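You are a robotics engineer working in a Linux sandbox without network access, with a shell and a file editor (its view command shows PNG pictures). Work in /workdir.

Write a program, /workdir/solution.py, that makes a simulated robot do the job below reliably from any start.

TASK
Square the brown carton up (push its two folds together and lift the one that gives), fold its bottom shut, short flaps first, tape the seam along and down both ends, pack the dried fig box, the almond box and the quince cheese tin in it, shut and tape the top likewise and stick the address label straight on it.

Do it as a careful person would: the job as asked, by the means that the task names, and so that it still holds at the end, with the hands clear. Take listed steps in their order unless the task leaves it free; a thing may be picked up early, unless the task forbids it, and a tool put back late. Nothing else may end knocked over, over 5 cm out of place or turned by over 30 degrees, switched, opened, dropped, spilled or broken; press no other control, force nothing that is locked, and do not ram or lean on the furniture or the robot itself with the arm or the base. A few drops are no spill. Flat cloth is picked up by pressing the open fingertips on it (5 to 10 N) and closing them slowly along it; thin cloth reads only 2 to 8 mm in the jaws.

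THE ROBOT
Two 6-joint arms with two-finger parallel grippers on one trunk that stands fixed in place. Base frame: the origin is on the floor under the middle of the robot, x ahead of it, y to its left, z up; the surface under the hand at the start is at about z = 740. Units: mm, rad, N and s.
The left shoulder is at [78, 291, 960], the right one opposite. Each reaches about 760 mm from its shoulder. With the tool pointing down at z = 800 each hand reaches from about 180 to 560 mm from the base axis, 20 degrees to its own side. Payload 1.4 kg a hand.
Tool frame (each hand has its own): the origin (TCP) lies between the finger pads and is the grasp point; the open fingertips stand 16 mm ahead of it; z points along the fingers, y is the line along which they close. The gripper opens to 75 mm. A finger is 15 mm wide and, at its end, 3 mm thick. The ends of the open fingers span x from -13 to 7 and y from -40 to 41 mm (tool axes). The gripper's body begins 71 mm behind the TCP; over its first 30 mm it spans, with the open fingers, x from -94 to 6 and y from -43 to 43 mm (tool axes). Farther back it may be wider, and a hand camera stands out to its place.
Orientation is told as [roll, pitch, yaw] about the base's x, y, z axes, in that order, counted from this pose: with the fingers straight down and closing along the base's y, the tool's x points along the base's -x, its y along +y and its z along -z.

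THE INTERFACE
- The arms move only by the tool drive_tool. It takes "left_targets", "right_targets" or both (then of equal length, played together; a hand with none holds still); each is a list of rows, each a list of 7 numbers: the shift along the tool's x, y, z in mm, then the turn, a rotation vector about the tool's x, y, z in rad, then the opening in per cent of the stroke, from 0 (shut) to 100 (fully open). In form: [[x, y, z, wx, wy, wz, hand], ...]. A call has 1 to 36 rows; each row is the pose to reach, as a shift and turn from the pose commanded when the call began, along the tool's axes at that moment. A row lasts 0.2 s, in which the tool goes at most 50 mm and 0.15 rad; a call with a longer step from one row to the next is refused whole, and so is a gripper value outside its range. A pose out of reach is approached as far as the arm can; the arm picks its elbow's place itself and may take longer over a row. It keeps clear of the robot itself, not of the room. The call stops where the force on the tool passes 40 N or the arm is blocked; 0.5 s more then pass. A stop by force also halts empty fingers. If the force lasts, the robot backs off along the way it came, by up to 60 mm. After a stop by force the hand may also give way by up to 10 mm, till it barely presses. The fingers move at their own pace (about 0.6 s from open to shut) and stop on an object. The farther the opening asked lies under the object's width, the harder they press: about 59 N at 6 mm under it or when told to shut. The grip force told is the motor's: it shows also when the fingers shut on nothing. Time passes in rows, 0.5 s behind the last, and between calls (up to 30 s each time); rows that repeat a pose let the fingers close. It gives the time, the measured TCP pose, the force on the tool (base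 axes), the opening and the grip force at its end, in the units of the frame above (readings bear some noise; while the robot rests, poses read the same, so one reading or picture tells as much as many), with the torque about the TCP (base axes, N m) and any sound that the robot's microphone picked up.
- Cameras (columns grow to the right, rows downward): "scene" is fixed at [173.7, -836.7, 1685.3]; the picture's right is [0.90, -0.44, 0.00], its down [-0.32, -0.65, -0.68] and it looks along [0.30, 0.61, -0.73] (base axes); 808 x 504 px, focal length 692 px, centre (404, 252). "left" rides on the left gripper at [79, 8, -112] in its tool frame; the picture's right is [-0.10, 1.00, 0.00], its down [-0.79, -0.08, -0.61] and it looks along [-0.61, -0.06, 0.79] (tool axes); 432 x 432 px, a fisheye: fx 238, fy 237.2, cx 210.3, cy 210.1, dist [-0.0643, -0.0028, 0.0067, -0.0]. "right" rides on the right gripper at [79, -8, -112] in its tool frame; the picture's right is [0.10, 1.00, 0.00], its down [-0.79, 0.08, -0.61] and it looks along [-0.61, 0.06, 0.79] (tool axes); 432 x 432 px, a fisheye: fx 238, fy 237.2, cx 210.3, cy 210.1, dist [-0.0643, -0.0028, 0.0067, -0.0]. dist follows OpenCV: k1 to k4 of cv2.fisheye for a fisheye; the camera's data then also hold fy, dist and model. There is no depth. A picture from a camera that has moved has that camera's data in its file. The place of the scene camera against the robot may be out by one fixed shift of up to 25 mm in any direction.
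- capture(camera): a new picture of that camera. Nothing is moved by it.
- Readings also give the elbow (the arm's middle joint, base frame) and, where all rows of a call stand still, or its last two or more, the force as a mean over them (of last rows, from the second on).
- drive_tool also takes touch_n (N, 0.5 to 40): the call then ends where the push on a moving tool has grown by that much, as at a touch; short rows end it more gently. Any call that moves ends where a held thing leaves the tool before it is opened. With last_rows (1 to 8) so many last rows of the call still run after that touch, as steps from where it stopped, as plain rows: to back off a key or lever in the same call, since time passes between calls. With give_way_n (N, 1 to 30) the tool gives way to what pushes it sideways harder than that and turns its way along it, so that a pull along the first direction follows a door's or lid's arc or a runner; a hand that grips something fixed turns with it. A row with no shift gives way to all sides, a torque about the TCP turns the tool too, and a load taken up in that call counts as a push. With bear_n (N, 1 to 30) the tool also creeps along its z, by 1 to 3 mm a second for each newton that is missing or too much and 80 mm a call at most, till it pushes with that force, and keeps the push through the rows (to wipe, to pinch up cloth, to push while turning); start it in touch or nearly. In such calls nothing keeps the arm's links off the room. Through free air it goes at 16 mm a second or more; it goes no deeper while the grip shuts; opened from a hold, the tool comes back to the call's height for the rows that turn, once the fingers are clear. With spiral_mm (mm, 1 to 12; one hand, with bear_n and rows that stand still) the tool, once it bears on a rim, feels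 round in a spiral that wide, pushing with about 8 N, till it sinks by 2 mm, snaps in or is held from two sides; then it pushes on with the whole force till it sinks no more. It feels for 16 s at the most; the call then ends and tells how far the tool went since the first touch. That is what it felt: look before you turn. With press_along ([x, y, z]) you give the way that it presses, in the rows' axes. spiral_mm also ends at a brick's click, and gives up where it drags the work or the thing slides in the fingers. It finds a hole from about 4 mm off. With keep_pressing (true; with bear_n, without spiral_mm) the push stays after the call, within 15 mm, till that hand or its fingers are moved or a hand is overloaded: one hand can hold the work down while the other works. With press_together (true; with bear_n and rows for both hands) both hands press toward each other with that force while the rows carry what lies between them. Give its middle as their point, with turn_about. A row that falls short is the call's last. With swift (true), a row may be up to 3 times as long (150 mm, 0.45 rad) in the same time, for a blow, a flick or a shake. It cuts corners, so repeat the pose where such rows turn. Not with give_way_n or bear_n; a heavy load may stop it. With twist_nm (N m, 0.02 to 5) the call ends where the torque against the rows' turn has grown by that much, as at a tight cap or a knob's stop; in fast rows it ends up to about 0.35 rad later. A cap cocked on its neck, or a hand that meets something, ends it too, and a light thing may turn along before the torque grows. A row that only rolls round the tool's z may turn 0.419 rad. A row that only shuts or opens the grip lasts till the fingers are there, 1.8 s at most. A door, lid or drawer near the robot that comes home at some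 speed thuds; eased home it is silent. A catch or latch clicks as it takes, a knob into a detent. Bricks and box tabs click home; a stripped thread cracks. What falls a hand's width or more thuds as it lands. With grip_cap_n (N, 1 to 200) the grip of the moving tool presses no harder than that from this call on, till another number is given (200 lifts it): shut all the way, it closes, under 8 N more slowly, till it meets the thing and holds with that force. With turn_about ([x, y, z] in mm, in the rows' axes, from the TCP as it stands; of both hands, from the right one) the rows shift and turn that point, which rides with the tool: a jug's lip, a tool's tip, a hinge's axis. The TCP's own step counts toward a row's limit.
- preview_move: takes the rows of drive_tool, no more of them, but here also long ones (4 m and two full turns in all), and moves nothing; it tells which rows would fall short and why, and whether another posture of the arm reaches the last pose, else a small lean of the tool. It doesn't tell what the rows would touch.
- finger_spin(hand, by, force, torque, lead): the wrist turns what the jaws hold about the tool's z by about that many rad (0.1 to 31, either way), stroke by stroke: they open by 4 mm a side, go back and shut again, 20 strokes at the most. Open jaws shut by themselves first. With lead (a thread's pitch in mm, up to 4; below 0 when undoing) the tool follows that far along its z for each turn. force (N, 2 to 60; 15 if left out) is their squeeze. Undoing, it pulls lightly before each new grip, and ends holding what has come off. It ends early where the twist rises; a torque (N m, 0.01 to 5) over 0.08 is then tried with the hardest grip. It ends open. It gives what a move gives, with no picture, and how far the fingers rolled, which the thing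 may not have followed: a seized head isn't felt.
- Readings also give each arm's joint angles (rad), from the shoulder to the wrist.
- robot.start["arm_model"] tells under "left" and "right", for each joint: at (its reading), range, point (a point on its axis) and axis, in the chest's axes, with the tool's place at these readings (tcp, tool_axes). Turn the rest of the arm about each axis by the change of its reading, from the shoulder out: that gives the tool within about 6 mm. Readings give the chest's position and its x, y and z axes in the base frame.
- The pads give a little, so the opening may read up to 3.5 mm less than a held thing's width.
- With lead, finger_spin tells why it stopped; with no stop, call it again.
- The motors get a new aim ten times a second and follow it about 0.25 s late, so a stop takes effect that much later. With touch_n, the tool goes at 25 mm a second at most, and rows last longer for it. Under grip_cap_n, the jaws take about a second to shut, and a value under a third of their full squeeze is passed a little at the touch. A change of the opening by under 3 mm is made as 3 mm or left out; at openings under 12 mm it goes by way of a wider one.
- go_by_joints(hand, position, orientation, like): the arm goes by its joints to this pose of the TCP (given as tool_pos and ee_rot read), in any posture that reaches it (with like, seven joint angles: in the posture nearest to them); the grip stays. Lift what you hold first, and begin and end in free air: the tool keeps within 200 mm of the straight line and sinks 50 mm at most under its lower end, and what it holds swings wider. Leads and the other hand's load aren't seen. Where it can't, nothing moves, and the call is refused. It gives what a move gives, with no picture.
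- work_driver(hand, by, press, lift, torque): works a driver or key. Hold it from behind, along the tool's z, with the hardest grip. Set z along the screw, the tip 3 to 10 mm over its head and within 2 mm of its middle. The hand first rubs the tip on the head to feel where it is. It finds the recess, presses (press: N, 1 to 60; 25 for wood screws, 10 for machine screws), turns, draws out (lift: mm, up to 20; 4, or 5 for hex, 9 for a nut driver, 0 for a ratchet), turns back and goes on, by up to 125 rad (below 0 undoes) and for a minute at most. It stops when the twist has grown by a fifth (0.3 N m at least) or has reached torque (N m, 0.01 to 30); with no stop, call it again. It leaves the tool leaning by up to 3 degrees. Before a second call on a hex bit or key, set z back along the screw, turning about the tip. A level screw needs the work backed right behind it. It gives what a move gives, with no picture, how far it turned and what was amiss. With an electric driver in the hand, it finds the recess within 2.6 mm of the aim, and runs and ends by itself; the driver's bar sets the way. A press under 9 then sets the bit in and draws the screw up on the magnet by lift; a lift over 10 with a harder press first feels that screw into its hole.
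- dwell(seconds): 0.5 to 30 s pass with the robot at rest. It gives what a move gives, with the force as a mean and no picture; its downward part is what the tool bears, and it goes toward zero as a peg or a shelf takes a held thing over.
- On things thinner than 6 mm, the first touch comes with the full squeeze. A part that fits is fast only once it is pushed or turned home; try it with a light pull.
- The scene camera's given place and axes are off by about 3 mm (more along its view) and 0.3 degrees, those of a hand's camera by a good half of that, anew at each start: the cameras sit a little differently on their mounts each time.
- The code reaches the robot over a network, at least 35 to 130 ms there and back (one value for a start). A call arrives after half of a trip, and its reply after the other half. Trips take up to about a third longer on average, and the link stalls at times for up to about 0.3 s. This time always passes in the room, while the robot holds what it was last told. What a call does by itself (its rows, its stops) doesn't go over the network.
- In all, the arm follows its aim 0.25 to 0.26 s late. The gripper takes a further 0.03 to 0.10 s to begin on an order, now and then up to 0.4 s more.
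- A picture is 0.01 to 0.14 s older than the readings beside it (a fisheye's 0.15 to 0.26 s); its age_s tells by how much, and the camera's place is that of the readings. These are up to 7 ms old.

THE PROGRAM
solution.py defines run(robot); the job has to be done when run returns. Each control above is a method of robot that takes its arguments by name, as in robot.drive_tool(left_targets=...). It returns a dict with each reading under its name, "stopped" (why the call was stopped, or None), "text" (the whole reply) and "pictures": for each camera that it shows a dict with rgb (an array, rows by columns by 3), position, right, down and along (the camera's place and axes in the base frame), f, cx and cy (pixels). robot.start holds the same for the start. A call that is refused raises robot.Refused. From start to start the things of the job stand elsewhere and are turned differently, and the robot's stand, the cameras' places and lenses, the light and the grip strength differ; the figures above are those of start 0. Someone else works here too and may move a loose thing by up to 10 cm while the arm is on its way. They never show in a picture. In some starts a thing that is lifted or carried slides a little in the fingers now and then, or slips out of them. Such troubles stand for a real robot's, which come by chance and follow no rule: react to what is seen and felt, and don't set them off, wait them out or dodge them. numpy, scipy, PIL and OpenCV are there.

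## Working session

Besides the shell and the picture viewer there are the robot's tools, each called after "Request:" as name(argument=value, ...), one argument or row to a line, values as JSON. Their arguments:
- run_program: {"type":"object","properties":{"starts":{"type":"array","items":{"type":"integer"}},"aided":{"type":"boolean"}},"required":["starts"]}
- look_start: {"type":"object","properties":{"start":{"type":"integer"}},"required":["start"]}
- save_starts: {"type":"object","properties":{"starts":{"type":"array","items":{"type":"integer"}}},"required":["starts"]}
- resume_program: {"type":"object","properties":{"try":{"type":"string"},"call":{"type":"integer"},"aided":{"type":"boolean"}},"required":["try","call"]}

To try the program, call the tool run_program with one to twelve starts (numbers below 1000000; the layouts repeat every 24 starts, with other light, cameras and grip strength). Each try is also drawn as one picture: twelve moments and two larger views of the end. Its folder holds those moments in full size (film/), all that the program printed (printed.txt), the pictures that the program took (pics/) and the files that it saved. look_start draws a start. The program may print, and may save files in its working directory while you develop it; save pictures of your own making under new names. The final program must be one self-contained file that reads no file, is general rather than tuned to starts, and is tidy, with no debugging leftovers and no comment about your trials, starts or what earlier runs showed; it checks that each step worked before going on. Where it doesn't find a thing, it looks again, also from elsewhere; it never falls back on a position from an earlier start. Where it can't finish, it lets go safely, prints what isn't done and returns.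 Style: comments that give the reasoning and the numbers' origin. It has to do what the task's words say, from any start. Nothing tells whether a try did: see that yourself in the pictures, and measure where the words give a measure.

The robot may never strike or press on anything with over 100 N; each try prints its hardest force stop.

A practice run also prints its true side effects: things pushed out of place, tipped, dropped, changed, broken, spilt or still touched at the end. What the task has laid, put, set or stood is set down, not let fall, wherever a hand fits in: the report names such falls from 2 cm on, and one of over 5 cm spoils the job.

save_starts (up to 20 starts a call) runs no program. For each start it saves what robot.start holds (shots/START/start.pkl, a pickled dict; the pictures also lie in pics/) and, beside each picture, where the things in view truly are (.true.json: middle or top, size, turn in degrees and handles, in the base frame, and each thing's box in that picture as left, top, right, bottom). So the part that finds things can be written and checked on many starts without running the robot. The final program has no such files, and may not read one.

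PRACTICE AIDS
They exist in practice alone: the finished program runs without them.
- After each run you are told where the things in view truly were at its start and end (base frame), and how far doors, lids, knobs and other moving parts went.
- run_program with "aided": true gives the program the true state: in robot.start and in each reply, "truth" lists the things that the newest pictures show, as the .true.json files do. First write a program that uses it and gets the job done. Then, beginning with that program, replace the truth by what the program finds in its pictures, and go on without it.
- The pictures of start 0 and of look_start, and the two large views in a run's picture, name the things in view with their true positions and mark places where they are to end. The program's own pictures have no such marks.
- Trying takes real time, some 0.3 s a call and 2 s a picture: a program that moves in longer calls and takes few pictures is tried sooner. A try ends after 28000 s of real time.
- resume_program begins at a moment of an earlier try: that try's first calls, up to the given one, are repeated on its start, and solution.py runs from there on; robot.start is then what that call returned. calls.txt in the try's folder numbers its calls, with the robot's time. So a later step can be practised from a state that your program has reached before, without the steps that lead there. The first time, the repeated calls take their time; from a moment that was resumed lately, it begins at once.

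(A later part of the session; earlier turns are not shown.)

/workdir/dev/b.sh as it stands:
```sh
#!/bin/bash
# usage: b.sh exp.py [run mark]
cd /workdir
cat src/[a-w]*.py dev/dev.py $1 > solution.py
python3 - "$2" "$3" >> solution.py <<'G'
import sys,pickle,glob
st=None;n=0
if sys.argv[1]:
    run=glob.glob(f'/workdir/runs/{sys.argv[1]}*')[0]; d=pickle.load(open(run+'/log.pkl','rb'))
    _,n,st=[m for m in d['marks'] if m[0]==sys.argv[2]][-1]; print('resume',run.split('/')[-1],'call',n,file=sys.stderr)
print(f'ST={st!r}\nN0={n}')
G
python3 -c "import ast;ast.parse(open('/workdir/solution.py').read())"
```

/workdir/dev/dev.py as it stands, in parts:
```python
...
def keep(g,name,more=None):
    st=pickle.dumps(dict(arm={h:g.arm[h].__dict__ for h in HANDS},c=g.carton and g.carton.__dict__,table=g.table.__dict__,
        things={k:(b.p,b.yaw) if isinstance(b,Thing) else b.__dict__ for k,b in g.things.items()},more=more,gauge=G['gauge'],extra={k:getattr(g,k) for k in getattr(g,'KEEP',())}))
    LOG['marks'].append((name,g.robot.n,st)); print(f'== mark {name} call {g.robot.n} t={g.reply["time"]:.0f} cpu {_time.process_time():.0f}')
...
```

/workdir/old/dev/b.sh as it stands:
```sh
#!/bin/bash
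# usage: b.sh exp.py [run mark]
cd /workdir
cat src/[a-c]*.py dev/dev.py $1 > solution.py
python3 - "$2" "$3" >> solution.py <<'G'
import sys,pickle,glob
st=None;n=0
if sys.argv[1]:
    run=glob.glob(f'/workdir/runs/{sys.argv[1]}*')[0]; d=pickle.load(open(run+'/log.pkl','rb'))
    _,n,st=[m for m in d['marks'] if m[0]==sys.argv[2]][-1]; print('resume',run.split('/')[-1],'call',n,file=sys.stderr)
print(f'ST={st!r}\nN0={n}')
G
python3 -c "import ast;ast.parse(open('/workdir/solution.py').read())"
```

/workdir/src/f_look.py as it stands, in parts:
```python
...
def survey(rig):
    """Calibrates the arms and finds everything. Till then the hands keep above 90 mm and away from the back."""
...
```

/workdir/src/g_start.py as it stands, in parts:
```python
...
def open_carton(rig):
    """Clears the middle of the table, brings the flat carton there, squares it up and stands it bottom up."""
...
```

```bash
cd /workdir && cat src/j_turn.py src/k_pack.py src/l_label.py; for f in y1 y2 y3 y4 y5 y6 y7 y8 y9; do echo "--- $f"; cat dev/$f.py; done
```

```text
# ---------------------------------------------------------------- turning the carton over

def tumble(rig, spot, ahead, y, yaw, stop=None):
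    """Tips the carton a quarter turn away from the robot, pinched between the fingertips on its short walls.

    spot is the pinched place, as (ahead, up) from the lower far edge. It lies on the line from that edge through the
    centre of gravity, so that the carton hangs by it with this edge down. The edge slides while the carton is raised
    and lowered, and sticks while it goes over the top; the hands roll along with it.
    """
    c, force = rig.carton, 5.5
    forward = level(c.yaw)
    corners = np.vstack([box.corners() for box in c.boxes()])
    centre = c.p + forward * (((corners - c.p) @ forward).max() + spot[0])
    centre[2] = TABLE + spot[1]
    radius, first = norm(spot), np.arctan2(*spot)
    rise, fall = -10 * DEG, 26 * DEG

    def state(angle):
        """The middle between the fingertips and the carton's yaw when the spot has come round to this angle."""
        share = min((angle - first) / (rise - first), 1)
        swing = radius * (np.sin(np.clip(angle, rise, fall)) - np.sin(rise))
        p = centre + (vec(ahead, y, 0) - centre) * share + level(yaw) * swing
        return vec(p[0], p[1], TABLE + radius * np.cos(angle)), c.yaw + (yaw - c.yaw) * share

    def way(hand, how, angle, off=0.0, push=0.0, bear=0.0, place=None):
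        lean, roll = how
        p, turn = place or state(angle)
        out = level(turn + np.pi / 2) * SIDE[hand]
        # The tips only grip on an upright face while the fingers point less than 17 degrees downward.
        R = axes(level(turn) * np.sin(lean) - out * np.cos(lean) - Z * 0.17, -Z) @ Rz(SIDE[hand] * (roll + first - angle))
        return tip_at(p + out * (LONG / 2 + BOARD + 2 + off), R, TIP_END, 0, Z * bear - out * push)

    angles = np.linspace(first, first + SQUARE, 13)
    options = [(lean / 200 + abs(roll - 45) / 400, (lean * DEG, roll * DEG))
               for lean, roll in product(range(0, 46, 5), range(0, 91, 15))]
    how = {}
    for hand in HANDS:
        rig.arm[hand].spot = TIP_END
        plan = lambda o: ([way(hand, o, a, 0, force) for a in angles[::2]] + [way(hand, o, a, 30) for a in angles[::12]])
        share, (how[hand],) = rig.choose(hand, options, plan, list(rig.things.values()), 0, room=15, other=False)
        print('tumble', hand, round(share, 2), np.round(vec(*how[hand]) / DEG))
    both = lambda angles, *a, **k: {h: [way(h, how[h], angle, *a, **k) for angle in angles] for h in HANDS}
    for hand in HANDS:
        rig.travel(hand, way(hand, how[hand], first, 30))
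        rig.settle(hand)
    rig.go(**both([first], 8), speed=10)
    rig.go(**both([first], -2), speed=3)
    rig.go(**both([first], -3, force), hold=1)
    for part, bear in ((angles[1:4], 1.0), (angles[4:7], 0.3), (angles[7:10], 0.0), (angles[10:], 0.5)):
        rig.go(**both(part, -3, force, bear), speed=9, turn=0.07, hold=1)
        show(rig, 'left', 'tumble'); show(rig, 'right'); peek(rig, 'scene', f'{(part[-1] - first) / DEG:.0f}')
    p, _ = state(angles[-1])
    if stop is not None:
        p = vec(*stop, p[2])
    rig.go(**both(angles[-1:], -3, force, place=(p - 3 * Z, yaw)), speed=10, hold=1)
    rig.go(**both(angles[-1:], 0, place=(p, yaw)))
    rig.go(**both(angles[-1:], 30, place=(p, yaw)), speed=8)
    turn = Rz(yaw) @ Ry(SQUARE) @ Rz(-c.yaw)
    rig.carton = c.but(p=p + turn @ (c.p - centre), R=turn @ c.R)


def turn_over(rig):
    tumble(rig, vec(-118, 165), 400, -20, 0)
    look(rig, 'scene', 'lying'); keep(rig, 'lying')
    tumble(rig, vec(-98, 113), 400, -10, 0)
    rig.carton = standing(rig.carton.p[:2], rig.carton.yaw, True)
    look(rig, 'scene', 'over')


# ---------------------------------------------------------------- the goods

# Where each is set down: across and along the carton, and the hand's tilt, which keeps it off the far wall. The tin
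# stays 50 mm from the end, under the short flap's sweep. The near ones cannot be tilted, for the wrist's motor.
PLACES = {'fig': (37, -18, 20 * DEG), 'almond': (-20, -46, -DEG), 'tin': (-20, 29, -DEG)}
# Hand and camera are 203 mm long and only fit in, with 9 mm to spare, when leaning and this far off the middle.
PITCH, OFF_MIDDLE = 18 * DEG, 31


def packing_grip(name):
    return grip_on(GOODS[name], PITCH, 0 if name == 'tin' else OFF_MIDDLE + PLACES[name][1] * SIDE[OWNER[name]])


def pack(rig, hand, name):
    """Sets one of the goods on the carton's floor."""
    size, (across, along, tilt) = GOODS[name], PLACES[name]
    grip = grip_on(size, PITCH, OFF_MIDDLE + along * SIDE[hand] if name != 'tin' else 0, 15)

    def way(height, gap=None):
        c = rig.carton
        # Above the rim, where the arm is at its longest, the hand leans toward the robot.
        R = c.R @ Ry(-np.interp(height, [45, 130], [tilt, 8 * DEG])) @ Rz(-SIDE[hand] * SQUARE)
        low = size[1] / 2 * abs(np.sin(tilt)) + size[2] / 2 * np.cos(tilt)
        p = c.place(np.interp(height, [45, 130], [across, 5]), along, 2 * BOARD - LID + low + height)
        return to(p + R @ grip[0], R @ grip[1], gap)

    pick(rig, hand, name, grip)
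    rig.travel(hand, way(200))
    rig.settle(hand)
    look(rig, hand, 'over carton')
    rig.move(hand, way(130), way(85), speed=12, hold=1)
    show(rig, hand, 'half'); peek(rig, hand, 'half')
    rig.move(hand, way(45), speed=8, hold=1)
    show(rig, hand, '45')
    rig.settle(hand)
    rig.move(hand, way(4), speed=7, hold=1)
    show(rig, hand, 'down'); peek(rig, hand, 'down'); peek(rig, 'scene', 'down', True)
    rig.arm[hand].empty()
    rig.move(hand, to(gap=size[1] + 7), hold=3)
    rig.move(hand, way(45), way(130), way(175), speed=12)
    T = peek(rig, hand, 'packed')
    for k, t in T.items():
        if name in k: print('   in carton', np.round((vec(*t['centre']) - rig.carton.p) @ rig.carton.R), t['yaw'] - rig.carton.yaw / DEG, t.get('tilt'))
    look(rig, 'scene', 'packed')


# ---------------------------------------------------------------- the label

LABEL_HEIGHT = TABLE + 75
LABEL_PINCH = vec(-40, 0, 0)      # in its frame: 17 mm into the 23 mm that stand out over the feeder


def on_label(pose, dip, swing, camera, back=0.0, above=0.0, gap=None):
    """The fingers lie over and under the label's near end; pose is its middle and the way to its far end."""
    z = Rz(pose[1] + swing) @ vec(np.cos(dip), 0, -np.sin(dip))
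    return tip_at(pose[0] + Rz(pose[1]) @ LABEL_PINCH - level(pose[1] + swing) * back + Z * above,
                  axes(z, camera * np.cross(Z, z)), TIP, gap)


def stick_label(rig, pose):
    middle, (along, across, _) = seam(rig.carton)
    goal = middle, heading(-along)
    options = [(abs(dip - 15) / 100 + abs(swing) / 100, dip * DEG, swing * DEG, camera)
               for dip, swing, camera in product(range(5, 41, 5), range(-30, 31, 10), (1, -1))]
    lay = lambda height, *o: on_label(goal, 14 * DEG, *o, np.sqrt(97 ** 2 - min(height, 45) ** 2) - 97, height)
    plan = lambda dip, *o: [on_label(pose, dip, *o, 45), on_label(pose, dip, *o), on_label(pose, dip, *o, 30, 50),
                            lay(70, *o), lay(25, *o)]
    share, (dip, *how) = rig.choose('left', options, plan, rig.room(['feeder']), 30)
    print('label', share, dip / DEG, how)
    rig.arm['left'].spot = TIP
    rig.travel('left', on_label(pose, dip, *how, 45, 0, 30))
    rig.settle('left')
    labelinfo(rig, 'left', 'before')
    rig.move('left', on_label(pose, dip, *how), speed=8, hold=1)
    labelinfo(rig, 'left', 'at')
    rig.move('left', to(gap=0), hold=4)
    show(rig, 'left', 'pinch'); labelinfo(rig, 'left', 'pinch')
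    rig.move('left', on_label(pose, dip, *how, 5, 20), speed=5, hold=1)
    show(rig, 'left', 'peel'); labelinfo(rig, 'left', 'peel')
    rig.move('left', on_label(pose, dip, *how, 30, 50), on_label(pose, dip, *how, 50, 100), speed=8, hold=1)
    show(rig, 'left', 'up'); labelinfo(rig, 'left', 'up'); keep(rig, 'peeled')
    rig.arm['left'].held = np.array([(0, 0, z, 40) for z in (40, 85)])
    rig.travel('left', lay(80, *how))
    rig.settle('left')
    view(rig, 'right', middle + Z * 20, vec(-0.3, -1, 0.8), 260)
    labelinfo(rig, 'right', 'over'); labelinfo(rig, 'left', 'over'); labelinfo(rig, 'scene', 'over'); keep(rig, 'over', how)
    for h in (50, 38, 26, 14):
        rig.move('left', lay(h, *how), speed=6, hold=1)
        show(rig, 'left', 'lay'); labelinfo(rig, 'right', f'lay {h}')
    rig.arm['left'].held = None
    keep(rig, 'laid', how)

    def dab(at, height, gap=None, down=0.0):
        return tip_at(middle + along * at + Z * height, axes(-Z + 0.45 * along, along), TIP, gap, -down * Z)

    rig.arm['right'].spot = TIP
    print(rig.judge('right', [dab(-35, 30), dab(-35, 0)], [], 45), rig.judge('right', [dab(48, 12), dab(-50, 12)], [], 45, False))
    rig.travel('right', dab(-35, 30, 45))
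    rig.settle('right')
    rig.move('right', dab(-35, 0), dab(-35, -2, down=8), speed=6, hold=1)
    show(rig, 'right', 'dab'); labelinfo(rig, 'right', 'dab')
    rig.move('left', to(gap=10), hold=3)
    labelinfo(rig, 'left', 'open')
    rig.move('left', on_label(goal, 14 * DEG, *how, 25, 17), on_label(goal, 14 * DEG, *how, 60, 30), speed=6, hold=1)
    show(rig, 'left', 'out'); labelinfo(rig, 'left', 'out')
    rig.travel('left', HOME['left'])
    at = -35
    for new in (-50, -15, 5, 25, 48):
        rig.move('right', dab(at, 0), dab(at, 12), dab(new, 12), dab(new, 0), dab(new, -2, down=8), speed=6, hold=1)
        at = new
    rig.move('right', dab(at, 0), dab(at, 40), speed=10)
    view(rig, 'right', middle, vec(-0.3, -0.6, 1), 220)
    labelinfo(rig, 'right', 'done'); labelinfo(rig, 'scene', 'done')
--- y1
HOME={'left':to(vec(300,300,1000),DOWN),'right':to(vec(300,-330,1000),DOWN)}
def exp(robot,st):
    g=restore(robot,st); g.carton=standing((430,0),-8*DEG,False)
    leave_flap(g,'right'); look(g,'right','left it')
    for h,w in (('right','right'),('left','left')):
        crease(g,h,w,85*DEG); overbend(g,h,w); g.travel(h,HOME[h])
    keep(g,'shorts')
    shift_open(g,vec(425,-50),10*DEG)
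    g.travel('left',HOME['left'])
    crease(g,'right','far',91*DEG); crease(g,'right','near',91*DEG); g.travel('right',HOME['right']); keep(g,'longs')
    hold_shut(g); keep(g,'shut')
--- y2
def exp(robot,st):
    g=restore(robot,st); g.carton=standing((430,0),-8*DEG,False)
    leave_flap(g,'right'); look(g,'right','left it')
    for h,w,last,dw in (('right','right',13,0),('left','left',24,20)):
        crease(g,h,w,90*DEG); overbend(g,h,w,last,dw); g.travel(h,HOME[h])
    g.wait(15); look(g,'scene','later')
    keep(g,'shorts')
    shift_open(g,vec(425,-50),10*DEG)
    g.travel('left',HOME['left'])
    h=fold_long(g,'far'); g.travel(h,HOME[h])
    crease(g,'right','near',91*DEG); g.travel('right',HOME['right'])
    keep(g,'longs')
    hold_shut(g); keep(g,'shut')
--- y3
def gun_truth(T):
    t=T['red tape gun']; R=Rz(t['yaw']*DEG); return vec(*t['centre'])+R@vec(36.5,8,0),R
def inhand(g,grip):
    T=peek(g,'right','held',True); t=T.get('red tape gun')
    if not t: return 0
    P,R=g.at('right'); c=(vec(*t['centre'])-P)@R-(vec(-36.5,-8,0)-grip[0])@grip[1]; h=(vec(*t['handles'][0])-P)@R-(vec(-130,-25,0)-grip[0])@grip[1]
    print('in hand: centre',np.round(c),'handle',np.round(h),t.get('tilt')); return abs(c[2])
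def exp(robot,st):
    g=restore(robot,st); g.wait(3)
    pose=(vec(514,-466,769)+Rz(10*DEG)@vec(36.5,8,0),Rz(10*DEG)); take_gun(g,pose,CARRY); inhand(g,CARRY)
    R=Rz(62*DEG); pose2=(vec(450,-510,769)-R@vec(-105,-25,0),R); put_gun(g,pose2,CARRY)
    for k in range(3):
        T=peek(g,'right','put',True)
        if 'red tape gun' in T: print(pose2[0]); pose2=gun_truth(T); print(pose2[0],heading(pose2[1][:,0])/DEG)
        take_gun(g,pose2,WORK)
        if inhand(g,WORK)<10: break
        put_gun(g,pose2,WORK)
    keep(g,'gun')
    lay_tape(g); inhand(g,WORK); put_gun(g,pose2,WORK); keep(g,'taped')
    mid,S=seam(g.carton)
    g.travel('left',tip_at(mid+S[0]*190+Z*20,axes(-S[0]*.7-Z*.7,-Z),gap=75)); look(g,'left','left end')
    g.travel('right',tip_at(mid-S[0]*190+Z*0,axes(S[0]*.6-Z*.7+X*.3,-Y),gap=75)); peek(g,'right','right end')
--- y4
def exp(robot,st):
    g=restore(robot,st); c=g.carton; end=LONG/2+BOARD; r=12.5; middle,S=seam(c)
    def roll(*stages,tag='',hold=1):
        g.move('right',*[roller_at(c,WORK,vec(t,0,z),tilt*DEG,vec(a,0,u)) for t,z,tilt,a,u in stages],speed=5,turn=.06,hold=hold)
        R=g.at('right')[1]@g.arm['right'].aim[1].T
        print(tag,f't={g.reply["time"]:.0f}',np.round(S@(g.point('right',g.arm['right'].spot)-middle),1),'rot',np.round(S@rotvec(R)/DEG,1),'feel',np.round(S@g.feel('right'),1),'M',g.reply['right_moment'])
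    g.travel('right',roller_at(c,WORK,vec(-end-r-25,0,-50),0)); g.settle('right')
    for F in (3.5,4.5,6,8):
        roll((-end-r,-55,0,0,0),tag='touch'); roll((-end-r+4,-55,0,F,0),tag=f'F{F}',hold=3); look(g,'scene',f'{F}')
        roll((-end-r+4,-20,0,F,.5),tag='up'); roll((-end-r,-20,0,0,0),(-end-r-25,-20,0,0,0),tag='off'); look(g,'scene',f'{F} off')
        roll((-end-r-25,-55,0,0,0))
--- y5
def gun_truth(T):
    t=T['red tape gun']; R=Rz(t['yaw']*DEG); return vec(*t['centre'])+R@vec(36.5,8,0),R
def inhand(g,grip):
    T=peek(g,'right','held',True); t=T.get('red tape gun')
    if not t: return 0
    P,R=g.at('right'); c=(vec(*t['centre'])-P)@R-(vec(-36.5,-8,0)-grip[0])@grip[1]; h=(vec(*t['handles'][0])-P)@R-(vec(-130,-25,0)-grip[0])@grip[1]
    print('in hand: centre',np.round(c),'handle',np.round(h),t.get('tilt')); return abs(c[2])
def exp(robot,st):
    g=restore(robot,st)
    g.travel('left',HOME['left']); g.travel('right',HOME['right'])
    shift_open(g,vec(442,-88),8*DEG); g.travel('right',HOME['right'])
    fold_long(g,'far'); g.travel('left',HOME['left'])
    crease(g,'right','near',90*DEG); g.travel('right',HOME['right']); keep(g,'longs')
    hold_shut(g); keep(g,'shut')
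    pose=(vec(514,-466,769)+Rz(10*DEG)@vec(36.5,8,0),Rz(10*DEG)); take_gun(g,pose,CARRY); inhand(g,CARRY)
    R=Rz(62*DEG); pose2=(vec(450,-510,769)-R@vec(-105,-25,0),R); put_gun(g,pose2,CARRY)
    for k in range(3):
        T=peek(g,'right','put',True)
        if 'red tape gun' in T: print(pose2[0]); pose2=gun_truth(T); print(pose2[0],heading(pose2[1][:,0])/DEG)
        take_gun(g,pose2,WORK)
        if inhand(g,WORK)<10: break
        put_gun(g,pose2,WORK)
    keep(g,'gun',pose2)
    lay_tape(g); inhand(g,WORK); put_gun(g,pose2,WORK); keep(g,'taped',pose2)
    mid,S=seam(g.carton)
    view(g,'left',mid+S[0]*108-Z*20,S[0]+.6*Z,250); look(g,'left','left end')
    view(g,'left',mid,S[1]*.5+Z,280); look(g,'left','top')
    g.travel('left',HOME['left'])
    view(g,'right',mid-S[0]*108-Z*20,-S[0]+.6*Z,250); peek(g,'right','right end')
--- y6
def exp(robot,st):
    g=restore(robot,st); c=g.carton; middle,S=seam(c); trim=np.array(g.more)
    def roll(*stages, free=(1, 1, 1), speed=5, tag=''):
        g.move('right', *[roller_at(c, WORK, vec(t, 0, z) + trim, tilt * DEG, vec(ahead, 0, up)) for t, z, tilt, ahead, up in stages], speed=speed, turn=0.06, hold=1)
        place = S @ (g.point('right', g.arm['right'].spot) - middle); error = place - vec(stages[-1][0], 0, stages[-1][1])
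        print(f'{tag:6s} t={g.reply["time"]:.0f} at {np.round(place,1)} err {np.round(error,1)} feel {np.round(S@g.feel("right"),1)} trim {np.round(trim)}')
        trim[:] = np.clip(trim - 0.8 * error * free, -12, 12)
    cut(g,roll)
    pose2=(vec(482,-397,769),Rz(62*DEG)); put_gun(g,pose2,WORK)
    show(g,'right','before'); g.anchor('right'); show(g,'right','anchor'); g.shift('right',20*Z,hold=2); show(g,'right','moved')
    keep(g,'taped',pose2)
    mid,S=seam(g.carton); g.travel('right',HOME['right'])
    view(g,'left',mid+S[0]*108-Z*20,S[0]+.6*Z,250); look(g,'left','left end')
    view(g,'left',mid,S[1]*.5+Z,280); look(g,'left','top')
    g.travel('left',HOME['left'])
    view(g,'right',mid-S[0]*108-Z*20,-S[0]+.6*Z,250); peek(g,'right','right end')
--- y7
def exp(robot,st):
    g=restore(robot,st); g.carton=g.carton.moved((442,-125),10.6*DEG)
    turn_over(g); keep(g,'over')
--- y8
def exp(robot,st):
    g=restore(robot,st); g.travel('right',HOME['right']); g.travel('left',HOME['left'])
    view(g,'left',vec(545,200,815),vec(-1,0,.15),170); peek(g,'left','label low',True)
    view(g,'left',vec(570,200,815),vec(-.3,1,.4),190); peek(g,'left','label side',True)
    shift_open(g,vec(425,20),-15*DEG); g.travel('right',HOME['right'])
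    pack(g,'left','fig'); keep(g,'fig'); pack(g,'left','almond'); keep(g,'almond')
    shift_open(g,vec(450,-110),7*DEG); g.travel('left',HOME['left'])
    pack(g,'right','tin'); keep(g,'packed'); g.travel('right',HOME['right'])
    for h,w in (('right','right'),('left','left')):
        crease(g,h,w,90*DEG); overbend(g,h,w,22,20); g.travel(h,HOME[h])
    keep(g,'shorts')
    fold_long(g,'far'); g.travel('left',HOME['left'])
    crease(g,'right','near',90*DEG); g.travel('right',HOME['right']); keep(g,'longs')
    hold_shut(g); keep(g,'shut')
    pose2=(vec(467,-431,769)+Rz(61*DEG)@vec(36.5,8,0),Rz(61*DEG)); take_gun(g,pose2,WORK); keep(g,'gun')
    lay_tape(g); put_gun(g,pose2,WORK); keep(g,'taped',pose2)
--- y9
def exp(robot,st):
    g=restore(robot,st); g.travel('right',HOME['right']); g.travel('left',HOME['left']); look(g,'left')
    stick_label(g,(vec(595,200,815),0))
```

```bash
cd /workdir && export OMP_NUM_THREADS=1 && cat > dev/z2.py <<'E'
def exp(g):
    if g.carton is None: survey(g); keep(g,'survey')
    home=open_carton(g); keep(g,'open',(home[0].p,home[0].yaw,home[1]))
E
dev/b.sh dev/z2.py && python3 dev/fake.py 6 2>&1 | cut -c1-200
```

```text
========= 6
park_gun  t=0 #0
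   choose r 1.00 (([-95 -25  -6] R))
   choose r 1.00 (gun@[ 436 -606]20)
  take right gun ([-95 -25  -6] R) t=0 #0
  put right gun@[ 436 -606]20 ([-95 -25  -6] R) t=8 #5
set_aside tin .. t=16 #11
   choose r 1.00 (tin@[ 390 -383]60 ([ 1  0 22] R))
   choose r 1.00 (tin@[ 390 -460]214)
  take right tin ([ 1  0 22] R) t=16 #11
  put right tin@[ 390 -460]214 ([ 1  0 22] R) t=27 #17
set_aside almond .. t=40 #24
   choose l 1.00 (almond@[417 291]-80)
set_aside fig .. t=40 #24
   choose l 1.00 (fig@[357 111]96 ([ 1  0 18] R))
   choose l 1.00 (fig@[390 410]-162)
  take left fig ([ 1  0 18] R) t=40 #24
  put left fig@[390 410]-162 ([ 1  0 18] R) t=49 #29
drag_flat carton@[ 470 -160] t=59 #35
   choose l -125.00 ([  0 -25   6] -180d 0d)
   choose r 1.00 ([  0 -25   6] -90d 0d)
square  t=77 #43
   choose l 1.00 (40d)
   choose r 1.00 (35d 0d)
   !! t=121 move/square:1552 apart 79 reach {'l': 0.74} obst {'l': (249, 'tin')} stand {'l': -5}
stand_up [430   0] -8d t=125 #59
   choose r -125.00 (25d 52d)
   !! t=125 rest/stand_up:1584 apart 51 reach {'l': 0.24} obst {'l': (199, 'almond')} stand {'l': -1}
GIVEUP the right arm cannot reach [ 312. -151.  896.]
sim 130 cpu 2
```

```bash
cd /workdir && ls old/src_059; sed -n '/def stand_up/,/^def /p' old/src_059/g_*.py; grep -n "stand_up\|drag_flat" dev/x*.py | head; grep -n "def stand_up" -A32 old/*.py | head -60
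```

```text
a_math.py
b_rig.py
c_model.py
d_eye.py
e_find.py
h_flaps.py
i_tape.py
j_turn.py
k_pack.py
l_label.py
dev/x0.py:58:def stand_up(g,c,end,goal,h='right',b=52*DEG,sag=-3*DEG,peeks=True,tilt=25*DEG,along=0):
dev/x2.py:4:    goal=stand_pose((430,-20),-30*DEG); stand_up(g,W.c,'bottom',goal); mark(g,'held',W.c.__dict__)
dev/x4.py:5:    goal=stand_pose((445,0),-30*DEG); stand_up(g,W.c,'bottom',goal,peeks=False); keep(g,'held')
dev/x6.py:5:    goal=stand_pose((430,0),82*DEG); stand_up(g,W.c,'bottom',goal,peeks=False,along=-40); keep(g,'held')sed: can't read old/src_059/g_*.py: No such file or directory
```

```bash
cd /workdir && sed -n 1,100p dev/x0.py; cat dev/x6.py dev/x5.py
```

```text
DRY=False
FIXED=[Box((353,113,758),Rz(-84*DEG),(100,52,36)),Box((417,288,757),Rz(-80*DEG),(85,50,34)),Box((385,-385,762),np.eye(3),(52,52,44)),Box((621,200,777),np.eye(3),(120,120,76)),Box((514,-466,769),Rz(10*DEG),(310,130,58)),Box((950,-50,870),np.eye(3),(260,440,265))]
class W: c=None; fixed=FIXED
def room(): return W.fixed+(W.c.boxes() if W.c else [])
def see(g,cam,tag,expect=None):
    T=peek(g,cam,tag); c=true_carton(T,W.c) if T else None
    W.c=c or expect or W.c; return W.c
def square(g):
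    c=W.c; A=c.R
    RL=A@axes(vec(np.sin(40*DEG),0,-np.cos(40*DEG)),Y); pin=vec(-3,2.5*np.sign((A.T@RL)[0,1]),16)
    lip=lambda x,z: c.place(-RIM+x,-15,-75+z)
    low=vec(-3,-14.5,16); g.arm['left'].spot=pin; g.arm['right'].spot=low
    def fold(t,r=141,x=-110,out=3.5):
        f=np.clip((t/DEG-60)/60,0,1); R=A@Rz(20*DEG*f)@Rx(35*DEG)@Rz(-25*DEG*f)@DOWN
        return tip_at(c.place(x,-105-r*np.cos(t),-75-out+r*np.sin(t)),R,low)
    g.travel('left',tip_at(lip(0,45),RL,pin,gap=0)); w=fold(0,160); g.travel('right',to(w[0]+70*Z,w[1],25))
    g.go(left=[tip_at(lip(2,8),RL,pin)],right=[to(w[0]+5*Z)],speed=9)
    g.move('left',tip_at(lip(3.5,-.5),RL,pin),speed=2,hold=2); g.move('left',to(push=A@vec(2,0,-14)),hold=1); show(g,'left','pin')
    g.move('right',fold(0,158,out=5.5),fold(0,141,out=5.5),speed=3,hold=1)
    g.move('right',*[fold(t*DEG) for t in range(5,40,5)],speed=4); see(g,'right','35')
    g.move('right',*[fold(t*DEG,141 if t<100 else 136) for t in range(40,138,5)],speed=8,hold=2); show(g,'right'); see(g,'right','145')
    g.move('right',*[fold(t*DEG,136) for t in range(130,80,-5)],speed=10)
    g.shift('right',A@vec(0,-15,50),speed=12); see(g,'right','free',c.copy(skew=np.pi/2))
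    g.move('left',to(push=np.zeros(3)),to(g.arm['left'].aim[0]+A@vec(-40,0,50)),speed=12)
    for h in HANDS: g.arm[h].spot=TIP
EDGE=vec(6,0,15)
def pinch_way(h,mid,axis,half,alpha,gamma=65*DEG,gap=None,force=None):
    out=axis*SIDE[h]; fwd=np.cross(axis,Z); d=fwd*np.sin(alpha)-Z*np.cos(alpha)
    R=axes(d*np.cos(gamma)-out*np.sin(gamma),-out)
    return tip_at(mid+out*half,R,EDGE,gap,None if force is None else -out*force)
def tumble(g,c,off,xy,yaw1=0,a0=56*DEG,turn=np.pi/2,F=11,gap=50,gamma=65*DEG):
    mid=(c.wall('front')[0]+c.wall('back')[0])/2+off; axis=c.R[:,2]*np.sign(c.R[1,2]); half=SHORT/2+BOARD
    both=lambda *a,**k:{h:[pinch_way(h,*a,gamma=gamma,**k)] for h in HANDS}
    for h in HANDS:
        g.arm[h].spot=EDGE; g.travel(h,pinch_way(h,mid+Z*15,axis,half+30,a0,gamma,gap=gap))
    g.go(**both(mid,axis,half+12,a0),speed=12); g.go(**both(mid,axis,half,a0),speed=3); g.go(**both(mid,axis,half,a0,force=F),hold=1)
    show(g,'left','pinch'); show(g,'right')
    ways={h:[] for h in HANDS}; pts=np.vstack([b.corners() for b in c.boxes()])-mid; yaw=heading(axis)-np.pi/2
    Q=lambda t:Rz(yaw1*np.clip(2.5*t-1.5,0,1))@Ry(np.clip(t,0,1)*turn)@Rz(-yaw*min(1,5*t)); low=lambda t:-(pts@Q(t).T)[:,2].min()
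    for t in np.linspace(0,1,13):
        m=mid+(vec(*xy,0)-mid)*min(1,2.5*t); m[2]=TABLE+max(low(t),low(t+.04))+18
        for h in HANDS: ways[h].append(pinch_way(h,m,Q(t)@axis,half,a0-t*turn,gamma,force=F))
    g.go(**{h:w[:7] for h,w in ways.items()},speed=10,turn=.07,hold=1); show(g,'left','up'); show(g,'right'); peek(g,'scene','half')
    g.go(**{h:w[7:] for h,w in ways.items()},speed=10,turn=.07,hold=1); show(g,'left','up'); show(g,'right'); peek(g,'scene','turned')
    m[2]=TABLE+low(1); a=a0-turn; ax=Q(1)@axis
    g.go(**both(m-2*Z,ax,half,a,force=F),speed=4,hold=1); show(g,'left','down'); show(g,'right'); peek(g,'scene','down')
    g.go(**both(m,ax,half,a,force=0)); g.go(**both(m,ax,half+25,a),speed=6)
    for h in HANDS: g.arm[h].spot=TIP
    W.c=c.copy(p=m+Q(1)@(c.p-mid),R=Q(1)@c.R); return see(g,'scene','lying')
def stand_pose(xy,psi,end='bottom'):
    "that end up, left wall toward heading psi"
    x=Z*END[end]; y=level(psi); return Carton(vec(*xy,TABLE+(RIM if end=='bottom' else LID)),np.column_stack([x,y,np.cross(x,y)]))
def flap_grip(c,end,w,ang,r=55,beta=0,cam=-1,along=0,gap=None):
    crease,up,out=c.hinge(end,w); d=up*np.cos(ang)-out*np.sin(ang); y=c.wall(w)[1]
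    if w in('front','back'): y=c.R[:,1]
    return to(crease+d*r+y*along,axes(-d*np.cos(beta)+y*np.sin(beta),y*cam),gap)
def lowest(c): return min(b.corners()[:,2].min() for b in c.boxes())
def stand_up(g,c,end,goal,h='right',b=52*DEG,sag=-3*DEG,peeks=True,tilt=25*DEG,along=0):
    g.arm[h].spot=np.zeros(3)
    w=flap_grip(c,end,'back',-tilt,along=along,beta=b,gap=50); w0=flap_grip(c,end,'back',-3*DEG,along=along,beta=b); w[0]=w0[0]+8*Z
    g.travel(h,to(w0[0]-c.R[:,0]*48*-END[end],w[1],50)); g.move(h,to(w0[0]),speed=10); g.move(h,to(w[0],gap=0),hold=4); show(g,h,'grip')
    e=flap_grip(goal,end,'back',sag,along=along,beta=b); spin=rotvec(w[1].T@e[1]); ways=[to(w[0]+Z*50)]
    pts=(np.vstack([x.corners() for x in c.boxes()])-w0[0])@w0[1]
    for t in np.linspace(0,1,9)[1:]:
        R=w[1]@rot(spin*t); p=w[0]+(e[0]-w[0])*t; p[2]=TABLE+28-(pts@R[2]).min(); ways.append(to(p,R))
    for k in range(0,9,3):
        g.move(h,*ways[k:k+3],speed=12,turn=.08,hold=2)
        if peeks: show(g,h,'way'); peek(g,'left' if k<6 else 'right','way')
    g.move(h,to(e[0]),speed=5,hold=1); show(g,h,'down')
    g.move(h,flap_grip(goal,end,'back',0,along=along,beta=b),speed=5,turn=.06,hold=1); show(g,h,'down'); see(g,'right','upright',goal)
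ROLLER=vec(107,-61,0)
GUN_BALLS=np.array([(r*np.cos(a),r*np.sin(a),0,30) for r,n in((28,7),) for a in np.arange(n)*2*np.pi/n]+[(u,-25,0,17) for u in(-70,-100,-125,-150,-175)]+[(u,-50,w,15) for u in(55,80,105) for w in(-14,14)])
def gun_truth(T):
    t=T['red tape gun']; R=Rz(t['yaw']*DEG); return vec(*t['centre'])+R@vec(36.5,8,0),R
def gun_grip(lam,cam,u,w=-6): return vec(u,-25,w),axes(vec(np.sin(lam),0,-np.cos(lam)),cam*vec(-np.cos(lam),0,-np.sin(lam)))
def gun_way(pose,grip,up=0,gap=None): return to(pose[0]+pose[1]@grip[0]+Z*up,pose[1]@grip[1],gap)
def gun_hold(g,grip):
    a=g.arm['right']; f=lambda p:(p-grip[0])@grip[1]
    a.held=np.c_[f(GUN_BALLS[:,:3]),GUN_BALLS[:,3]]; a.load=(5,f(vec(0,-15,0))); a.spot=f(ROLLER); a.width=22
def drop(g,h):
    a=g.arm[h]; a.held=a.load=a.width=None; a.spot=TIP
def gun_box(pose): return Box(pose[0]+pose[1]@vec(-36.5,-8,0),pose[1],(310,130,58))
def gun_take(g,pose,grip):
    h='right'; g.travel(h,gun_way(pose,grip,70,50)); g.move(h,gun_way(pose,grip),speed=12,hold=1); show(g,h,'at gun'); g.move(h,to(gap=0),hold=4); gun_hold(g,grip); W.fixed[4]=Box((0,0,0),np.eye(3),(1,1,1))
    g.move(h,gun_way(pose,grip,45),speed=10,hold=1); show(g,h,'lifted')
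def gun_put(g,pose,grip):
    h='right'; g.travel(h,gun_way(pose,grip,45)); g.move(h,gun_way(pose,grip,2),speed=7); drop(g,h); g.move(h,to(),hold=1); g.move(h,to(gap=50),hold=2); W.fixed[4]=gun_box(pose); g.move(h,gun_way(pose,grip,70),speed=20)
def gunR(T,th):
    u=-np.cos(th)*Z+np.sin(th)*T; v=-np.sin(th)*Z-np.cos(th)*T; return np.column_stack([u,v,np.cross(u,v)])
def roller_at(point,T,th,grip,push=None):
    G=gunR(T,th); return to(point+G@(grip[0]-ROLLER),G@grip[1],None,push)
def move_box(g,i,xy,yaw,h='left'):
    b=W.fixed[i]; a=heading(b.R[:,0]); sw=heading(b.centre-mount(h)); a=sw+wrap(a-sw,np.pi); R=Rz(a)@DOWN; p=vec(*b.centre[:2],762)
    g.travel(h,to(p+Z*70,R,75)); g.move(h,to(p),speed=15,hold=1); g.grip(h,0,25); g.arm[h].width=52; show(g,h,'box'); g.move(h,to(p+Z*70))
    q=vec(*xy,762); g.move(h,to(q+Z*70,Rz(yaw)@DOWN),to(q+Z*15)); g.move(h,to(q),speed=5,hold=1); g.grip(h,75); g.arm[h].width=None; g.move(h,to(q+Z*70))
    W.fixed[i]=Box(vec(*xy,b.centre[2]),Rz(yaw),b.half*2)
def keep(g,name): mark(g,name,dict(c=W.c.__dict__,fixed=[b.__dict__ for b in W.fixed],more=getattr(W,'more',None)))
def restore(robot,st):
    g=dev_rig(robot,st,room); e=st['extra']; W.c=Carton(0,0); W.c.__dict__.update(e['c']); W.more=e['more']
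    for b,d in zip(W.fixed,e['fixed']): b.__dict__.update(d)
def short_way(c,end,w,a,**k):
    d=np.interp(a,[25,90],[28,70]); way=press_way(c,end,w,a*DEG,lean_for(a*DEG,1),1,**k); way[0]=way[0]+c.R[:,2]*(75-d); return way
def exp(robot,st):
    g=restore(robot,st)
    goal=stand_pose((430,0),82*DEG); stand_up(g,W.c,'bottom',goal,peeks=False,along=-40); keep(g,'held')
    c=W.c; back=c.wall('back')[0]; c=c.copy(skew=np.pi/2); c.p=c.p+back-c.wall('back')[0]
    way=lambda a,**k:short_way(c,'bottom','left',a,yaw=20*DEG,**k); h='left'
    g.travel(h,way(0,lift=30,gap=0)); g.move(h,way(0,lift=2),speed=6)
    a0=0
    for a1 in (10,20,35,60,90,115,135):
        g.move(h,*[way(a) for a in list(np.arange(a0,a1,10))+[a1]],speed=6,hold=2); show(g,'left',f'{a1}'); show(g,'right'); peek(g,'left',f'{a1}')
        a0=a1
        if a1 in(90,135):
            g.move(h,*[way(a) for a in np.arange(a1,a1-81,-10)],speed=8,hold=2); peek(g,'left','back'); a0=a1-80
    keep(g,'short')
def exp(robot,st):
    g=restore(robot,st); c=W.c
    mid=(c.wall('left')[0]+c.wall('right')[0])/2; c=stand_pose(mid[:2],88*DEG)
    job={'left':('left',1),'right':('right',1)}
    way=lambda h,a,**k:press_way(c,'bottom',job[h][0],a*DEG,lean_for(a*DEG,job[h][1]),job[h][1],**k)
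    for h in ('right','left'): g.travel(h,way(h,0,lift=30,gap=60))
    g.go(**{h:[way(h,0,lift=2)] for h in HANDS},speed=6)
    a0=0
    for a1 in (10,30,60,90,115,135):
        g.go(**{h:[way(h,a) for a in list(np.arange(a0,a1,10))+[a1]] for h in HANDS},speed=6,hold=2); show(g,'left',f'{a1}'); show(g,'right'); peek(g,'right',f'{a1}')
        a0=a1
        if a1 in(90,135):
            g.go(**{h:[way(h,a) for a in np.arange(a1,a1-81,-10)] for h in HANDS},speed=8,hold=2); peek(g,'right','back'); a0=a1-80
    keep(g,'short')
```

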